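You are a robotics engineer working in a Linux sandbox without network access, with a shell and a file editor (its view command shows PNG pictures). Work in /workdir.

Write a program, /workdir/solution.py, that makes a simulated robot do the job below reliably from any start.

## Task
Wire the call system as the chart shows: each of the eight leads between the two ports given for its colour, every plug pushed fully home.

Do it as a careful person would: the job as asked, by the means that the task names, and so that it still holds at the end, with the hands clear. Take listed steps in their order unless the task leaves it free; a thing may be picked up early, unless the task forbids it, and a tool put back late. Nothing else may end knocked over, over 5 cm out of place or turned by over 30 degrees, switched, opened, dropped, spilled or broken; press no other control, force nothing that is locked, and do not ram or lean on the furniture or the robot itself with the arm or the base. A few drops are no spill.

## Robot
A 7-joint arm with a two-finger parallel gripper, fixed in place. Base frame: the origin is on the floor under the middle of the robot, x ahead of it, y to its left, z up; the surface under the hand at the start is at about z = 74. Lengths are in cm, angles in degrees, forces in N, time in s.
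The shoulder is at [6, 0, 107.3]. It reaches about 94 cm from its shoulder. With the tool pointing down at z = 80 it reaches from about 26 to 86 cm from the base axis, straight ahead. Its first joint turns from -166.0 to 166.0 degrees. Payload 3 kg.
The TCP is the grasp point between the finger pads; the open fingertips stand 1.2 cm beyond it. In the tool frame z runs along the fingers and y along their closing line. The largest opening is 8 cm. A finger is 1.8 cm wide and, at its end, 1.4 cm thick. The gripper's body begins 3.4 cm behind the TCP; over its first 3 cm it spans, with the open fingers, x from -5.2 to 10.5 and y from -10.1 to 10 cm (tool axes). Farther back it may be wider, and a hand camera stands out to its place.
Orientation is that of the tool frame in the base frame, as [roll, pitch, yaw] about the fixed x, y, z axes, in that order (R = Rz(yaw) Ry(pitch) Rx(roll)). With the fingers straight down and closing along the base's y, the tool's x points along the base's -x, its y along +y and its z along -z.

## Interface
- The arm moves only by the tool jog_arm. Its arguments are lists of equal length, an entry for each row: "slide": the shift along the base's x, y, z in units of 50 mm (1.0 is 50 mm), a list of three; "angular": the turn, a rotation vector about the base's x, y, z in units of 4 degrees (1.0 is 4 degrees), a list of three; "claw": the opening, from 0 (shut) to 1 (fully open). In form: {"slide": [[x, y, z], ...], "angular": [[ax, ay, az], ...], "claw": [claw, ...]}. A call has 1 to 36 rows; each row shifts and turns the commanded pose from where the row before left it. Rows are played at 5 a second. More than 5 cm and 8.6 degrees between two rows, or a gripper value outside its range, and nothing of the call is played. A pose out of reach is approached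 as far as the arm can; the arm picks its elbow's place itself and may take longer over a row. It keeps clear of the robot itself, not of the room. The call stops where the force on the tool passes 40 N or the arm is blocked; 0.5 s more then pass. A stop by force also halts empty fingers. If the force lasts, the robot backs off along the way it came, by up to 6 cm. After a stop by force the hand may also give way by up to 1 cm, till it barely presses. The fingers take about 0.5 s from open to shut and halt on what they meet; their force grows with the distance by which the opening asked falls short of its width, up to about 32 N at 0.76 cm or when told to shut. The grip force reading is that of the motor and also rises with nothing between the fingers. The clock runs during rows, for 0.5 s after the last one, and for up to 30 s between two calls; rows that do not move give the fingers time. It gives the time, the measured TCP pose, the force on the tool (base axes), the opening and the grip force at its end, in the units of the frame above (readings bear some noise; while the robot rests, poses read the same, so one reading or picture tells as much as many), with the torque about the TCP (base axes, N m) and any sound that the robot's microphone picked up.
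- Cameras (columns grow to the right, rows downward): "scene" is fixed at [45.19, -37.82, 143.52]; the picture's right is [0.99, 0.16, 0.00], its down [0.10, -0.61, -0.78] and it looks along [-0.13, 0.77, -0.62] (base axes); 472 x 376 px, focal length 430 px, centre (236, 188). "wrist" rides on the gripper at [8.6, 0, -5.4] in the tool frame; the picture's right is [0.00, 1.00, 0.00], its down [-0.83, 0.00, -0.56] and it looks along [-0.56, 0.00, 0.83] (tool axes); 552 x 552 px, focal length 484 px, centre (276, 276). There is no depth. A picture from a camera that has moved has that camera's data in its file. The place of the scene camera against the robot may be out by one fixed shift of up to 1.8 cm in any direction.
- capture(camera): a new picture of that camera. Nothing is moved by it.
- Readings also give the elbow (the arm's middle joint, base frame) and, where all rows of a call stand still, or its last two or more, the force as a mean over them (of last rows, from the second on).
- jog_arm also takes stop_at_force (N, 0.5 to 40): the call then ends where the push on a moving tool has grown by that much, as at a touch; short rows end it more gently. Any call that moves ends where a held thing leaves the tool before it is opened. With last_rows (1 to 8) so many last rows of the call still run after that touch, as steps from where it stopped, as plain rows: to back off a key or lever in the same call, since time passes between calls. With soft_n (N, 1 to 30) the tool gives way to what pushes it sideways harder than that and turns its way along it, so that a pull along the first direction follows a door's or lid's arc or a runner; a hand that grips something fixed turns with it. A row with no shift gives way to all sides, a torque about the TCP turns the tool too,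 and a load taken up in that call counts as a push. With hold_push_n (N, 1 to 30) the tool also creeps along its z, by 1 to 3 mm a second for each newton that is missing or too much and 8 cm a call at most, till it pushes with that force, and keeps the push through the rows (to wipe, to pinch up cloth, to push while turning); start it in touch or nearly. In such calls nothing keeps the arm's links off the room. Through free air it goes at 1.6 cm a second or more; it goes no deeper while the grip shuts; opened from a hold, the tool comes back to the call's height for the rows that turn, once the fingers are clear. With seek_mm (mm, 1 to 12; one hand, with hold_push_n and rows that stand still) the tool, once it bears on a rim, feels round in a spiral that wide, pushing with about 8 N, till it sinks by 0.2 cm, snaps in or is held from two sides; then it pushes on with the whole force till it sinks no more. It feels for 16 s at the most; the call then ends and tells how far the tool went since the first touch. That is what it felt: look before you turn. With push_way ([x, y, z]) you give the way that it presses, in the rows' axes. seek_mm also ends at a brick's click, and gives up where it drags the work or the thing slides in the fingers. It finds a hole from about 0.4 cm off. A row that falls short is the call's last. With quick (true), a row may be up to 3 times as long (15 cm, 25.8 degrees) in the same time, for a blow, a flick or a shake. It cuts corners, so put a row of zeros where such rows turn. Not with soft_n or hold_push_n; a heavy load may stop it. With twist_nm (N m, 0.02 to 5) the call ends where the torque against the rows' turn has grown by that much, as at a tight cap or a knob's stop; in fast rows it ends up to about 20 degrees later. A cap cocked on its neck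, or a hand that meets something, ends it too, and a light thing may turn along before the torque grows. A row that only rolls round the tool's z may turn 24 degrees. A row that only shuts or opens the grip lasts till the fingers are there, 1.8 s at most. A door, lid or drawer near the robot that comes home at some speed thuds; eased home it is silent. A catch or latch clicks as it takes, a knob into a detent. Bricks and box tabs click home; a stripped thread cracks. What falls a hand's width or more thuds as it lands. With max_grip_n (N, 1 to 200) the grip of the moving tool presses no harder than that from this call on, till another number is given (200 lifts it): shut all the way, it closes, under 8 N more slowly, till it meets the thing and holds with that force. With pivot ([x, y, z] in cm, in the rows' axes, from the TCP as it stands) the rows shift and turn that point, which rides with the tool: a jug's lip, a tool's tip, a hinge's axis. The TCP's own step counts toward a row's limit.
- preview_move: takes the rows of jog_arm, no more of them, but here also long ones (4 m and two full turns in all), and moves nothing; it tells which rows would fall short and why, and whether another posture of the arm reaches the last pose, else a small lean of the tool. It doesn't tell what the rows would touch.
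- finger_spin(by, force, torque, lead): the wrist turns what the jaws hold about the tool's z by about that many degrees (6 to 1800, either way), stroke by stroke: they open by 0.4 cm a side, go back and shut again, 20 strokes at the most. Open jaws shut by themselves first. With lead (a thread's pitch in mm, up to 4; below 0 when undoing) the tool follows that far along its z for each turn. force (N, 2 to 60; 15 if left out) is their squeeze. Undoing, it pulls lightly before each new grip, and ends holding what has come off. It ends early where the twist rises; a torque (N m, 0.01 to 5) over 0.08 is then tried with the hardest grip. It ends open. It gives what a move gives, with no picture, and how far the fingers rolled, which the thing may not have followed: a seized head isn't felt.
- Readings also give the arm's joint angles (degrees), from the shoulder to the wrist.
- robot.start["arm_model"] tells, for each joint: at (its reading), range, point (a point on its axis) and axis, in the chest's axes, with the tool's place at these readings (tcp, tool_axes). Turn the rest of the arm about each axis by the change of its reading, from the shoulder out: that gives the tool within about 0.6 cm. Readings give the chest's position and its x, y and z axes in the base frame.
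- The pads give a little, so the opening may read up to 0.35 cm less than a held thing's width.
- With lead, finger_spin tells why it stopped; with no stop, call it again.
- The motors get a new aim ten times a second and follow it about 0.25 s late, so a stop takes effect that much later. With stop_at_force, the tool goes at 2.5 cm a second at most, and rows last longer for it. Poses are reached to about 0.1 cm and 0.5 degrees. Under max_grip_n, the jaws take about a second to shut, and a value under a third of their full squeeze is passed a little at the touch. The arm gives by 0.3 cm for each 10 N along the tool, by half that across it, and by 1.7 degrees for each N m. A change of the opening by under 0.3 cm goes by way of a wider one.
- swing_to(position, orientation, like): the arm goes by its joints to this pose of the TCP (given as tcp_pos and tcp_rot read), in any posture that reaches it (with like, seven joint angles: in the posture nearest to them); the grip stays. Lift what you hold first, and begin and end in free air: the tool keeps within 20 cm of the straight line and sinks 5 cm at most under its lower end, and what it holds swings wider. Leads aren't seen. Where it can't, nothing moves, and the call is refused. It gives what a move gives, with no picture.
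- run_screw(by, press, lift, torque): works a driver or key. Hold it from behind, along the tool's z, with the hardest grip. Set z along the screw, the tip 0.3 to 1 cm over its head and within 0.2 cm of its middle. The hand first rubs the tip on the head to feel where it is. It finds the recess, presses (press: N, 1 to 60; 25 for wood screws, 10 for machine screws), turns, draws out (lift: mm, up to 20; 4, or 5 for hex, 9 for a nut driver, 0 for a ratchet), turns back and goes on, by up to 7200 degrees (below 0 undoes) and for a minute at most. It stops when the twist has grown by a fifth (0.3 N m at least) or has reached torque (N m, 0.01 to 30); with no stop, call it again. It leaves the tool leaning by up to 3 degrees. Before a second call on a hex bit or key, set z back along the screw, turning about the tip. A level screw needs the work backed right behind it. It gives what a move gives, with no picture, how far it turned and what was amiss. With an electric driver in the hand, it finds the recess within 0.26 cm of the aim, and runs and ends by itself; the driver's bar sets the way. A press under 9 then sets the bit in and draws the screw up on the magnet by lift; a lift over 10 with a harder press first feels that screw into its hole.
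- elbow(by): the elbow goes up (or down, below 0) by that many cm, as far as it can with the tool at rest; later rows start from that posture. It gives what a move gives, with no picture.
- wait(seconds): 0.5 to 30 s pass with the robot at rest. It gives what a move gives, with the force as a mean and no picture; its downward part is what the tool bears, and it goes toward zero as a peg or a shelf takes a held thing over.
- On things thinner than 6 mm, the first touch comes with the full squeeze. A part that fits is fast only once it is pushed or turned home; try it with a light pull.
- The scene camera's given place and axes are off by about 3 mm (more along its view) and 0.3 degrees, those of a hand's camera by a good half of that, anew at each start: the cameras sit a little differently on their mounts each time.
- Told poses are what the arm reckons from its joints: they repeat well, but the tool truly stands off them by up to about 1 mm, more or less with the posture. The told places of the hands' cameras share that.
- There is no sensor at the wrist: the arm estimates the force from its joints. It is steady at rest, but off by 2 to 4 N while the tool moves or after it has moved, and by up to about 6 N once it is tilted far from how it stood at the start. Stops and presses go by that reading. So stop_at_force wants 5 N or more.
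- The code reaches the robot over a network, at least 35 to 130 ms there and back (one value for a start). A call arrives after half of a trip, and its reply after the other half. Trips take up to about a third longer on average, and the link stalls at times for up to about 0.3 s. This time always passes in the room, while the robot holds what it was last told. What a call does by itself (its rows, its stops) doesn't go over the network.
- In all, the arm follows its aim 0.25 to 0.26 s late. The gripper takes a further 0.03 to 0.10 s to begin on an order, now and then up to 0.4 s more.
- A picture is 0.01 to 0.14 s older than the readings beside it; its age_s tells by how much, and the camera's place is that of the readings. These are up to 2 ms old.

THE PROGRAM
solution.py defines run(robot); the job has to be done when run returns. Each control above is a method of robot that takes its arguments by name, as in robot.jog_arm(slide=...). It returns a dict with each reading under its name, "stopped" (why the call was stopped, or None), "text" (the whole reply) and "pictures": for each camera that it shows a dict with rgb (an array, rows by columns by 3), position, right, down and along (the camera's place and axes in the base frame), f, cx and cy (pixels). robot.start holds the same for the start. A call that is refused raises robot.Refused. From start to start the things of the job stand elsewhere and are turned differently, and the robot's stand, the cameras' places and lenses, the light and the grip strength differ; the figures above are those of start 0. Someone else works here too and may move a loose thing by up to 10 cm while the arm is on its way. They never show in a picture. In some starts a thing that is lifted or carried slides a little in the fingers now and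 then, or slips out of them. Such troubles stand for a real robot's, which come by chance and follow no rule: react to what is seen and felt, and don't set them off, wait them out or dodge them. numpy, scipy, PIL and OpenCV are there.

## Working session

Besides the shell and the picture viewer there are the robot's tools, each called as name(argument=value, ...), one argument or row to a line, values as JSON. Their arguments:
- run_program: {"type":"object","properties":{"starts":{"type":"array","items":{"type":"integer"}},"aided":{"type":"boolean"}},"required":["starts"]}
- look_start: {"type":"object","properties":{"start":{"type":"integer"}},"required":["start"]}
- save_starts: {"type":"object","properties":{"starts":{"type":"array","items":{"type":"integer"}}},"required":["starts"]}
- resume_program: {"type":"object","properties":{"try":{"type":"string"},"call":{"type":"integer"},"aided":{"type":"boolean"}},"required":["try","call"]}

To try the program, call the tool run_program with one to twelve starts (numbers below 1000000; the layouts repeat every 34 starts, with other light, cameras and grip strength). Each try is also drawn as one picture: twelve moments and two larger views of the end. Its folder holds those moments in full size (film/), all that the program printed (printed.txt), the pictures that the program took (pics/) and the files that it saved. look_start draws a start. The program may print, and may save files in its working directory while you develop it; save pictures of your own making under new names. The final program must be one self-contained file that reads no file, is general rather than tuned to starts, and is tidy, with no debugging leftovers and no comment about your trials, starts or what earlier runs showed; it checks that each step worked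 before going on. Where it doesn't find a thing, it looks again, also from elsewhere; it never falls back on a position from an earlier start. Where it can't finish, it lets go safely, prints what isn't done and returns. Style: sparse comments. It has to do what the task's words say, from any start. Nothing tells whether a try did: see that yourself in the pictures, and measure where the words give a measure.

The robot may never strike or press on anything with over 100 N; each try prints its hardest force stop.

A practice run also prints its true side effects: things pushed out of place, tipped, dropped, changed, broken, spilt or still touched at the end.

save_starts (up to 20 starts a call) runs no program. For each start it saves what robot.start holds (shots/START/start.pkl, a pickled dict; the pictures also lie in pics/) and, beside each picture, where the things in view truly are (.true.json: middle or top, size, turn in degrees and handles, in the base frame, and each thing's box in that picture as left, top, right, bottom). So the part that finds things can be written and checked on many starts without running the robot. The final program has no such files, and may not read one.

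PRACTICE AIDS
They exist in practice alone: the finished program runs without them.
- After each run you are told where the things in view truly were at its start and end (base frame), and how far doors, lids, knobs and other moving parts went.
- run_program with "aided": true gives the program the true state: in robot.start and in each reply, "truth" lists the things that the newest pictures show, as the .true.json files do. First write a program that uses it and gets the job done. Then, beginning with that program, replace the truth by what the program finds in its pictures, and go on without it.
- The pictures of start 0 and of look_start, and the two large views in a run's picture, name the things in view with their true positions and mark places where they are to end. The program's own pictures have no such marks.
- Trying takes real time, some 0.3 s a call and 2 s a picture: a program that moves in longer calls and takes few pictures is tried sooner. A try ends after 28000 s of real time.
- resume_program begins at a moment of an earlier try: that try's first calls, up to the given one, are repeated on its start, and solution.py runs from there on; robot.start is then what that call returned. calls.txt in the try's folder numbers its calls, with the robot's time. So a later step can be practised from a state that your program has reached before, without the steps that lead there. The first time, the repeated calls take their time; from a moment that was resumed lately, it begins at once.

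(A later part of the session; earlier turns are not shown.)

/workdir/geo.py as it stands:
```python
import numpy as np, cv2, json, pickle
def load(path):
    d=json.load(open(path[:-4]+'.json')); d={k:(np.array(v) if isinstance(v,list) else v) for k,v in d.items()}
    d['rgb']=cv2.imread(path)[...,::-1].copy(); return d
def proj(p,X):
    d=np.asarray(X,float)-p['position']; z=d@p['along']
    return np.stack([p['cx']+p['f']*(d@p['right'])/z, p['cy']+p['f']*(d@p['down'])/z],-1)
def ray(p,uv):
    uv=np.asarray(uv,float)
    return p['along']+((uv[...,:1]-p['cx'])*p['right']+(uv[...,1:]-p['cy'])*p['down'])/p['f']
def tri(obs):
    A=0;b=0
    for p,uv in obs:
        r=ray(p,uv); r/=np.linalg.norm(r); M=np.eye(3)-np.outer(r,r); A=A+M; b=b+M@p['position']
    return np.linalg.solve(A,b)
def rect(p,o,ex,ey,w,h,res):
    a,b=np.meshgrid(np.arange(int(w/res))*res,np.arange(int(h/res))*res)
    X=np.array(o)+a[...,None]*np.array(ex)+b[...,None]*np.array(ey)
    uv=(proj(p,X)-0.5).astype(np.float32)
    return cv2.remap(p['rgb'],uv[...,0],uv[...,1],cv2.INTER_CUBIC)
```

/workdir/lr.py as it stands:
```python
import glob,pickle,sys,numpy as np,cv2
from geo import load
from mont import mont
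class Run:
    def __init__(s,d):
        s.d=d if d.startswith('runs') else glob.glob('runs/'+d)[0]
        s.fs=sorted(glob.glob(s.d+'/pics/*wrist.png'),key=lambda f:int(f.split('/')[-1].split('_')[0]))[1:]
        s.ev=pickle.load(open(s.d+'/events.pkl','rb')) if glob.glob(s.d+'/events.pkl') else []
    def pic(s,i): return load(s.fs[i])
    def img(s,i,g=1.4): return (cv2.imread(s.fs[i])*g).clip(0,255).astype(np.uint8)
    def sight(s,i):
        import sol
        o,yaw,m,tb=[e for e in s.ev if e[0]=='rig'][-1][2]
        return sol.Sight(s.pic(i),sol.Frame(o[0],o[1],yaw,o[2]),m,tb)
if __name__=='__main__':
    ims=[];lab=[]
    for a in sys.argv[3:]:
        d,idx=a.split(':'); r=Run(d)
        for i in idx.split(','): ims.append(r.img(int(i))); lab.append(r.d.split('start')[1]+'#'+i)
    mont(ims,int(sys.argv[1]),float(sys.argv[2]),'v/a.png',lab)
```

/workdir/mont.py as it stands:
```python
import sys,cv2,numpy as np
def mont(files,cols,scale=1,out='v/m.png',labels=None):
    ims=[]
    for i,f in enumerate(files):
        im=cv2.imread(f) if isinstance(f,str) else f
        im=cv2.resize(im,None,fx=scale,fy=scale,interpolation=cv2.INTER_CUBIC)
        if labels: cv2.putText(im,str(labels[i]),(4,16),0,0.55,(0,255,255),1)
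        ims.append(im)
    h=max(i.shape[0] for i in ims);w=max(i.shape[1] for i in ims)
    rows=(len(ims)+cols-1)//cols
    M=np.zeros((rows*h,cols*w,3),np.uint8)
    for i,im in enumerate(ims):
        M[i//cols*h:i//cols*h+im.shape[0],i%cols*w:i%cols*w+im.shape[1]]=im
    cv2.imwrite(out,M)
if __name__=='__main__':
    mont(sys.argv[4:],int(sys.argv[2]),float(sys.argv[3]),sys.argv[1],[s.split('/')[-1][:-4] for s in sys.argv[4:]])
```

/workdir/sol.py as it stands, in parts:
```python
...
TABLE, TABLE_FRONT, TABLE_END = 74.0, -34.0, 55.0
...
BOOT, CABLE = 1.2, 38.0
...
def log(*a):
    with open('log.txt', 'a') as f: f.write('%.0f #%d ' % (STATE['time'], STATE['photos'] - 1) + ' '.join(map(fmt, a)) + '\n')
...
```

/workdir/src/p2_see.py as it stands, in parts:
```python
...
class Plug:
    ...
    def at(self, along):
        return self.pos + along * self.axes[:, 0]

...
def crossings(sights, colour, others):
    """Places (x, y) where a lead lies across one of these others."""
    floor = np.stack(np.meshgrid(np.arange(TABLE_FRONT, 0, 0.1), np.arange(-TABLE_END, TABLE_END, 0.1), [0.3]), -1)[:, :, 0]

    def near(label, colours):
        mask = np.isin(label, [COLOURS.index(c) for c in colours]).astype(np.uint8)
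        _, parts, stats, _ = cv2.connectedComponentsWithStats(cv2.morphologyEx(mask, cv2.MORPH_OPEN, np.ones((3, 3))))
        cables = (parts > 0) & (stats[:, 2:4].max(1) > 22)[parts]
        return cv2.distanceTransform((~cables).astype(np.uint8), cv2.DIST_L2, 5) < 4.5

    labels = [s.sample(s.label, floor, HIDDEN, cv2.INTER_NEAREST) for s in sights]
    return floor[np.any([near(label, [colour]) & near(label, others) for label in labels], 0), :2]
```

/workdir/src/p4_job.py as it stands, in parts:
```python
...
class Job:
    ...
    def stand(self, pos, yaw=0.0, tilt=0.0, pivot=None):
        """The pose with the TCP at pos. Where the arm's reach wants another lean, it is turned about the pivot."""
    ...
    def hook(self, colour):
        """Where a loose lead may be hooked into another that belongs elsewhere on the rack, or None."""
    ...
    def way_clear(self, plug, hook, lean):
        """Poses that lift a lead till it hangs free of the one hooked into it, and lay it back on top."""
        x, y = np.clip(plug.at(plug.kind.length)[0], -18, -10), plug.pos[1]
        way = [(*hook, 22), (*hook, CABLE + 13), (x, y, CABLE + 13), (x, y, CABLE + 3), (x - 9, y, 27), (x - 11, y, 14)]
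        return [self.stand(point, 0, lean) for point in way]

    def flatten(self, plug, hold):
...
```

run_program(
  starts=[58,75,67,56],
)

```text
start 58: the program ran to its end; ended at 302 s after 137 calls; force stops 0; side effects: none; picture: runs/041_start58/film.png
truly, at the start (base frame, cm): white lead middle [42.0, 42.3, 74.3]; white plug middle [52.9, 48.0, 74.6], turned -69.0 degrees; white plug middle [53.6, 43.9, 74.6], turned -73.0 degrees; pink lead middle [39.0, 36.7, 74.3]; pink plug middle [50.5, 38.4, 74.6], turned -94.0 degrees; pink plug middle [51.5, 34.7, 74.6], turned -90.0 degrees; purple lead middle [39.6, 27.0, 74.3]; purple plug middle [51.5, 28.5, 74.6], turned -93.0 degrees; purple plug middle [51.3, 24.1, 74.6], turned -93.0 degrees; green lead middle [37.3, 12.3, 74.4]; green plug middle [47.7, 18.5, 74.6], turned -73.0 degrees; green plug middle [49.6, 14.4, 74.6], turned -72.0 degrees; red lead middle [37.0, 10.4, 74.4]; red plug middle [49.0, 9.0, 74.6], turned -111.0 degrees; red plug middle [47.6, 4.8, 74.6], turned -104.0 degrees; blue lead middle [32.6, -4.6, 74.3]
truly, at the end (base frame, cm): white lead middle [42.6, 24.2, 75.1]; white plug middle [43.0, 41.6, 74.7], turned -27.0 degrees; white plug middle [57.7, 16.3, 77.5], turned -90.0 degrees; pink lead middle [38.3, 39.2, 74.3]; pink plug middle [48.2, 35.2, 74.6], turned 81.0 degrees; pink plug middle [49.4, 32.8, 74.8], turned 60.0 degrees; purple lead middle [39.6, 27.0, 74.3]; purple plug middle [51.5, 28.5, 74.6], turned -93.0 degrees; purple plug middle [51.3, 24.1, 74.6], turned -93.0 degrees; green lead middle [26.2, 14.1, 74.0]; green plug middle [38.1, 15.1, 74.6], turned 94.0 degrees; green plug middle [37.8, 13.3, 74.6], turned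 86.0 degrees; red lead middle [44.7, -10.1, 75.1]; red plug middle [50.2, 5.5, 74.6], turned -55.0 degrees; red plug middle [57.7, -21.0, 77.5], turned -90.0 degrees; blue lead middle [32.9, -5.0, 74.3]

start 75: the program ran to its end; ended at 290 s after 137 calls; force stops 0; side effects: none; picture: runs/041_start75/film.png
truly, at the start (base frame, cm): white lead middle [3.5, 46.9, 74.3]; white plug middle [6.7, 58.8, 74.6], turned -24.0 degrees; white plug middle [10.2, 56.4, 74.6], turned -25.0 degrees; pink lead middle [11.0, 52.1, 74.3]; pink plug middle [20.3, 59.8, 74.6], turned -59.0 degrees; pink plug middle [22.7, 56.1, 74.6], turned -59.0 degrees; purple lead middle [19.8, 43.5, 74.3]; purple plug middle [26.6, 53.4, 74.6], turned -45.0 degrees; purple plug middle [29.7, 50.2, 74.6], turned -45.0 degrees; green lead middle [31.0, 31.8, 74.4]; green plug middle [30.9, 43.8, 74.6], turned -13.0 degrees; green plug middle [34.2, 43.6, 74.6], turned -3.0 degrees; red lead middle [32.6, 30.1, 74.4]; red plug middle [40.2, 39.9, 74.6], turned -52.0 degrees; red plug middle [42.6, 36.0, 74.6], turned -42.0 degrees; blue lead middle [36.4, 21.5, 74.3]
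truly, at the end (base frame, cm): white lead middle [22.5, 44.1, 75.1]; white plug middle [6.3, 54.2, 74.8], turned 47.0 degrees; white plug middle [39.8, 48.8, 77.5], turned -45.0 degrees; pink lead middle [11.0, 52.1, 74.3]; pink plug middle [20.4, 59.8, 74.6], turned -60.0 degrees; pink plug middle [22.7, 56.1, 74.6], turned -59.0 degrees; purple lead middle [20.0, 43.3, 74.3]; purple plug middle [26.6, 53.4, 74.6], turned -45.0 degrees; purple plug middle [29.7, 50.2, 74.6], turned -45.0 degrees; green lead middle [24.9, 22.6, 74.3]; green plug middle [30.8, 33.5, 74.7], turned -31.0 degrees; green plug middle [28.8, 33.3, 74.6], turned -16.0 degrees; red lead middle [49.9, 20.6, 75.3]; red plug middle [42.4, 35.9, 74.7], turned -2.0 degrees; red plug middle [66.2, 22.4, 77.5], turned -45.0 degrees; blue lead middle [36.4, 21.5, 74.3]

start 67: the program ran to its end; ended at 290 s after 136 calls; force stops 0; side effects: none; picture: runs/041_start67/film.png
truly, at the start (base frame, cm): white lead middle [3.2, 54.0, 74.3]; white plug middle [6.5, 65.7, 74.6], turned -24.0 degrees; white plug middle [10.1, 63.6, 74.6], turned -23.0 degrees; pink lead middle [13.1, 60.9, 74.4]; pink plug middle [19.6, 71.1, 74.6], turned -44.0 degrees; pink plug middle [22.9, 68.3, 74.6], turned -43.0 degrees; purple lead middle [19.1, 53.5, 74.3]; purple plug middle [28.6, 60.9, 74.6], turned -63.0 degrees; purple plug middle [30.6, 57.0, 74.6], turned -63.0 degrees; green lead middle [26.6, 46.4, 74.3]; green plug middle [35.2, 55.2, 74.6], turned -55.0 degrees; green plug middle [37.7, 51.6, 74.6], turned -55.0 degrees; red lead middle [35.0, 34.1, 74.3]; red plug middle [40.8, 44.6, 74.6], turned -39.0 degrees; red plug middle [44.2, 41.9, 74.6], turned -39.0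 degrees; blue lead middle [47.2, 25.3, 74.3]
truly, at the end (base frame, cm): white lead middle [22.4, 51.2, 75.1]; white plug middle [7.3, 62.3, 74.6], turned 37.0 degrees; pink lead middle [8.0, 62.6, 74.3]; pink plug middle [18.2, 69.1, 74.6], turned -66.0 degrees; pink plug middle [20.0, 65.6, 74.6], turned -69.0 degrees; purple lead middle [19.1, 53.5, 74.3]; purple plug middle [28.6, 60.9, 74.6], turned -63.0 degrees; purple plug middle [30.6, 57.0, 74.6], turned -63.0 degrees; green lead middle [27.2, 45.6, 74.3]; green plug middle [35.0, 55.1, 74.6], turned -51.0 degrees; red lead middle [35.0, 34.1, 74.3]; blue lead middle [47.7, 25.2, 74.3]; orange lead middle [57.5, 14.1, 75.2]; orange plug middle [50.3, 20.4, 74.8], turned -8.0 degrees; yellow lead middle [55.6, 16.5, 74.3]

start 56: the program ran to its end; ended at 103 s after 66 calls; force stops 0; side effects: none; picture: runs/041_start56/film.png
truly, at the start (base frame, cm): white lead middle [40.5, 37.8, 74.3]; white plug middle [50.7, 44.0, 74.6], turned -69.0 degrees; white plug middle [52.3, 39.9, 74.6], turned -69.0 degrees; pink lead middle [40.5, 26.4, 74.3]; pink plug middle [52.7, 27.7, 74.6], turned -94.0 degrees; pink plug middle [52.4, 23.3, 74.6], turned -94.0 degrees; purple lead middle [38.4, 17.4, 74.3]; purple plug middle [50.1, 19.9, 74.6], turned -89.0 degrees; purple plug middle [50.2, 15.5, 74.6], turned -89.0 degrees; green lead middle [35.7, 1.8, 74.3]; green plug middle [45.3, 9.6, 74.6], turned -61.0 degrees; green plug middle [47.4, 5.7, 74.6], turned -61.0 degrees; red lead middle [40.3, -7.7, 74.3]; red plug middle [50.1, -0.7, 74.6], turned -66.0 degrees; red plug middle [51.9, -4.7, 74.6], turned -66.0 degrees; blue lead middle [35.0, -19.0, 74.4]
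truly, at the end (base frame, cm): white lead middle [40.5, 37.8, 74.3]; white plug middle [50.7, 44.0, 74.6], turned -69.0 degrees; white plug middle [52.3, 39.9, 74.6], turned -69.0 degrees; pink lead middle [40.5, 26.4, 74.3]; pink plug middle [52.7, 27.7, 74.6], turned -94.0 degrees; pink plug middle [52.4, 23.3, 74.6], turned -94.0 degrees; purple lead middle [38.4, 17.4, 74.3]; purple plug middle [50.1, 19.9, 74.6], turned -89.0 degrees; purple plug middle [50.2, 15.5, 74.6], turned -89.0 degrees; green lead middle [35.7, 1.8, 74.3]; green plug middle [45.3, 9.6, 74.6], turned -61.0 degrees; green plug middle [47.4, 5.7, 74.6], turned -61.0 degrees; red lead middle [40.3, -7.7, 74.3]; red plug middle [50.1, -0.7, 74.6], turned -66.0 degrees; red plug middle [51.9, -4.7, 74.6], turned -66.0 degrees; blue lead middle [35.0, -19.0, 74.4]
```

```bash
cd /workdir; cat > hk.py <<'E'
import glob,cv2,numpy as np,sys,re
from lr import Run
from mont import mont
ims=[];lab=[]
for d in sorted(glob.glob('runs/'+sys.argv[1])):
    r=Run(d)
    for l in open(d+'/log.txt'):
        if re.search('crossings|UNHOOK|!|LOST|SEATED|Error',l): print(d[-2:],l.strip()[:130])
        if re.search('BEFORE|AFTER',l):
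            im=r.img(int(l.split()[1][1:]),1); ims.append((im*(180/np.percentile(im,80))).clip(0,255).astype(np.uint8)[:450]); lab.append(d[-2:]+' '+' '.join(l.split()[2:]))
mont(ims,int(sys.argv[2]),float(sys.argv[3]),'v/a.png',lab)
E
python3 hk.py '041_start*' 4 0.8
```

```text
56 57 #15 crossings 670 [-23.04 -18.84]
56 63 #18 crossings 678 [-23.16 -18.90]
56 76 #21   !move [-13.32 -21.22 2.53] None (-0.50 -0.20 1.00) stopped in row 12: the force on the tool changed by as much as was ask
56 94 #25 crossings 0
56 101 #27 crossings 0
58 59 #15 crossings 0
58 65 #17 crossings 853 [-23.93 0.86]
58 71 #20 crossings 850 [-23.95 0.84]
58 89 #23 UNHOOK [-23.95 0.84]
58 167 #24 SEATED power OUT 1 1
58 185 #27 crossings 426 [-21.27 28.63]
58 191 #30 crossings 365 [-22.02 28.65]
58 211 #33 UNHOOK [-22.02 28.65]
58 289 #34 SEATED computer USB 2
67 60 #15 crossings 575 [-20.77 -24.08]
67 66 #18 crossings 596 [-20.76 -24.09]
67 83 #21 UNHOOK [-20.76 -24.09]
67 152 #22 SEATED power OUT 2 1
67 169 #25 crossings 0
67 176 #27 crossings 548 [-20.05 30.69]
67 183 #30 crossings 687 [-20.65 30.51]
67 203 #33 UNHOOK [-20.65 30.51]
67 277 #34 SEATED computer USB 2
75 59 #15 crossings 0
75 64 #17 crossings 740 [-22.24 -2.21]
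75 70 #20 crossings 701 [-23.04 -2.43]
75 88 #23 UNHOOK [-23.04 -2.43]
75 164 #24 SEATED power OUT 1 1
75 183 #27 crossings 420 [-22.03 31.14]
75 189 #30 crossings 593 [-22.72 31.42]
75 204 #33 UNHOOK [-22.72 31.42]
75 278 #34 SEATED computer USB 2
```

View /workdir/v/a.png

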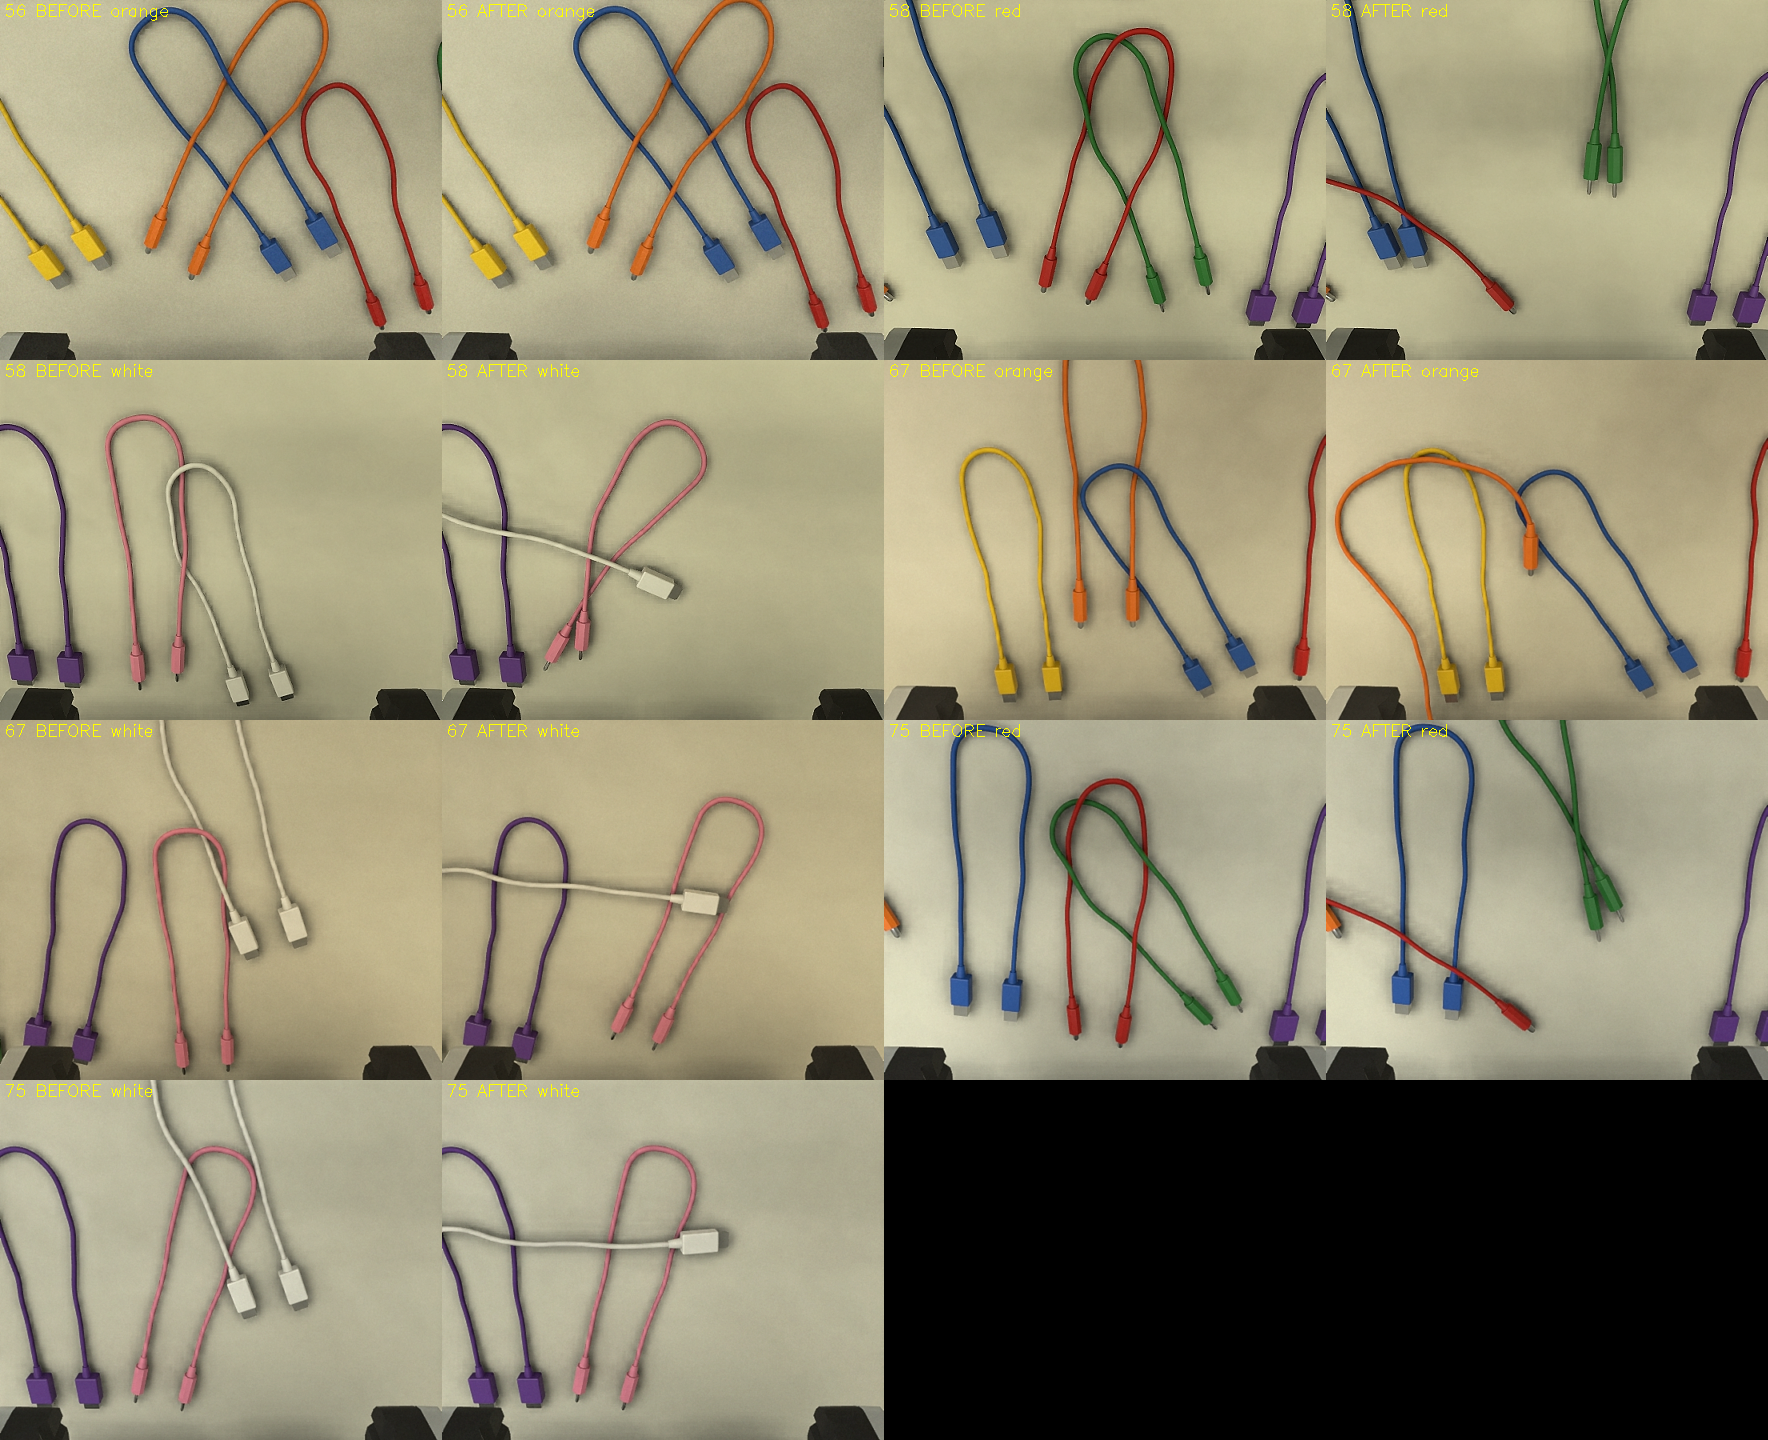

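```bash
cd /workdir && python3 - <<'E'
import glob,cv2,numpy as np
from mont import mont
ims=[]
for d in ('runs/041_start58','runs/041_start75'):
    fs=sorted(glob.glob(d+'/pics/*scene.png'),key=lambda f:int(f.split('/')[-1].split('_')[0]))[1:7]
    ims+=[(cv2.imread(f)*1.4).clip(0,255).astype(np.uint8) for f in fs[:4]]
mont(ims,4,1.0,'v/a.png')
E
```

```text
(no output)
```

View /workdir/v/a.png

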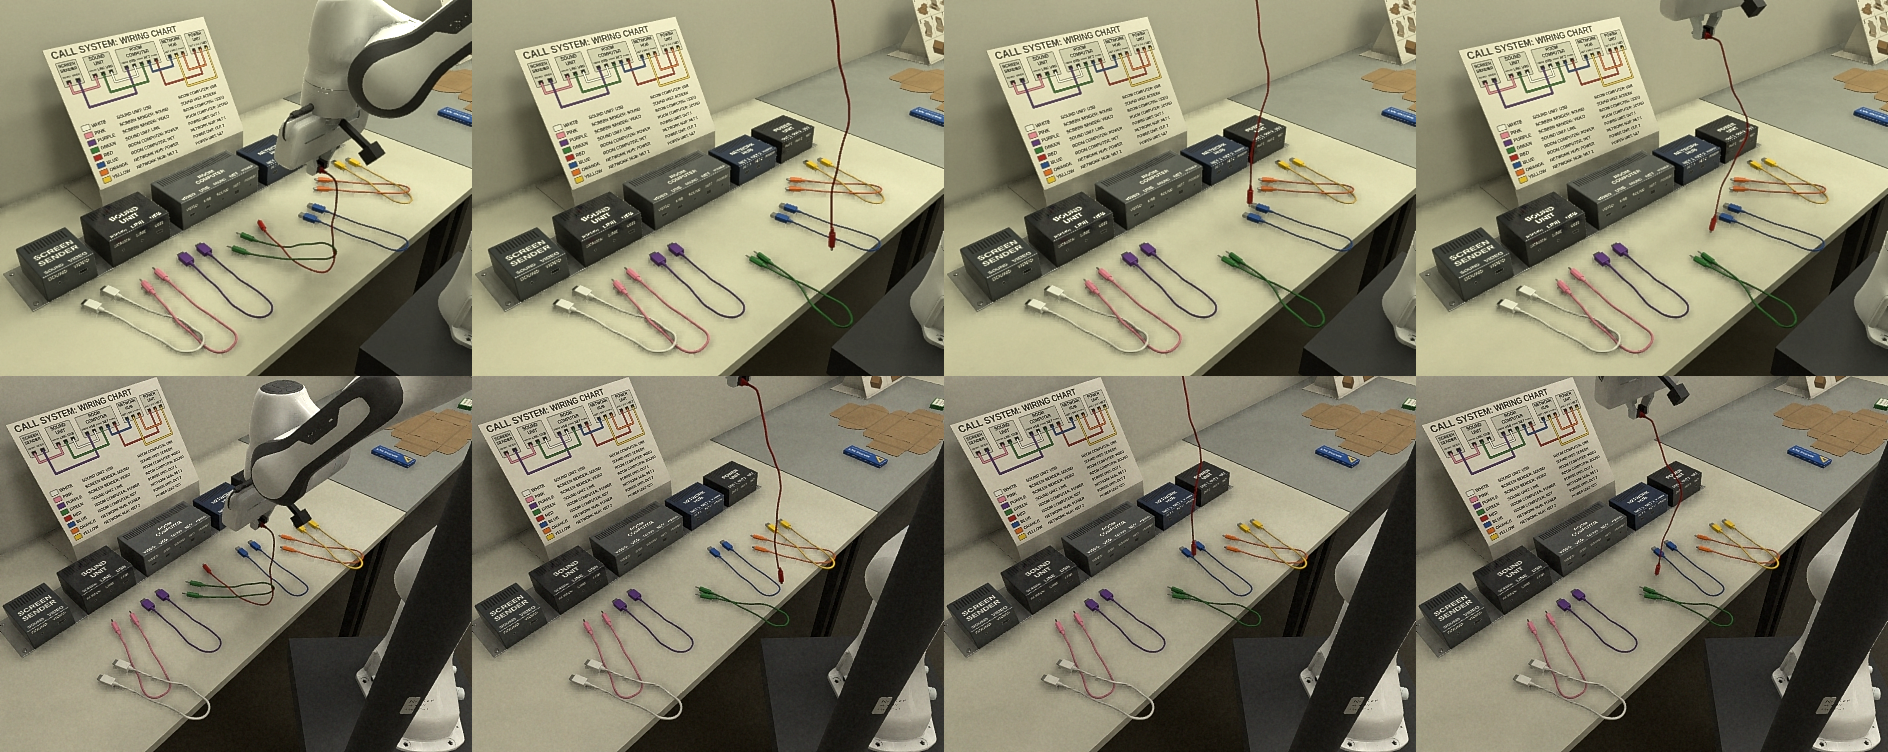

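```bash
cd /workdir && python3 - <<'E'
p='src/p4_job.py'; t=open(p).read()
old=t[t.index("        x, y = np.clip(plug.at(plug.kind.length)[0], -18, -10)"):t.index("        return [self.stand(point, 0, lean) for point in way]")]
t=t.replace(old,'''        x, y = np.clip(plug.at(plug.kind.length)[0], -18, -10), plug.pos[1]
        over, top = (max(hook[0] + 4, -21), hook[1]), CABLE + 13
        way = [(*over, 22), (*over, top), (x, y, top), (x, y, top - 10), (x - 9, y, 27), (x - 11, y, 14)]
''')
open(p,'w').write(t)
p='src/p2_see.py'; t=open(p).read()
t=t.replace('''    floor = np.stack(np.meshgrid(np.arange(TABLE_FRONT, 0, 0.1), np.arange(-TABLE_END, TABLE_END, 0.1), [0.3]), -1)[:, :, 0]
''','''    x, y = np.meshgrid(np.arange(TABLE_FRONT, 0, 0.1), np.arange(-TABLE_END, TABLE_END, 0.1))
    floor = np.stack([x, y, 0 * x + 0.3], -1)
''')
open(p,'w').write(t)
E
python3 build.py dev; python3 -c "import solution"; grep -n "LOW WAY\|UNHOOK\|SWING" sl.py
```

```text
19:    if k in('SWING','SNAG'): return k
33:        if 'SEATED' in t and not re.search('!|SWING|push|SNAG|UNSEATED|PULL|Trace',t):
```

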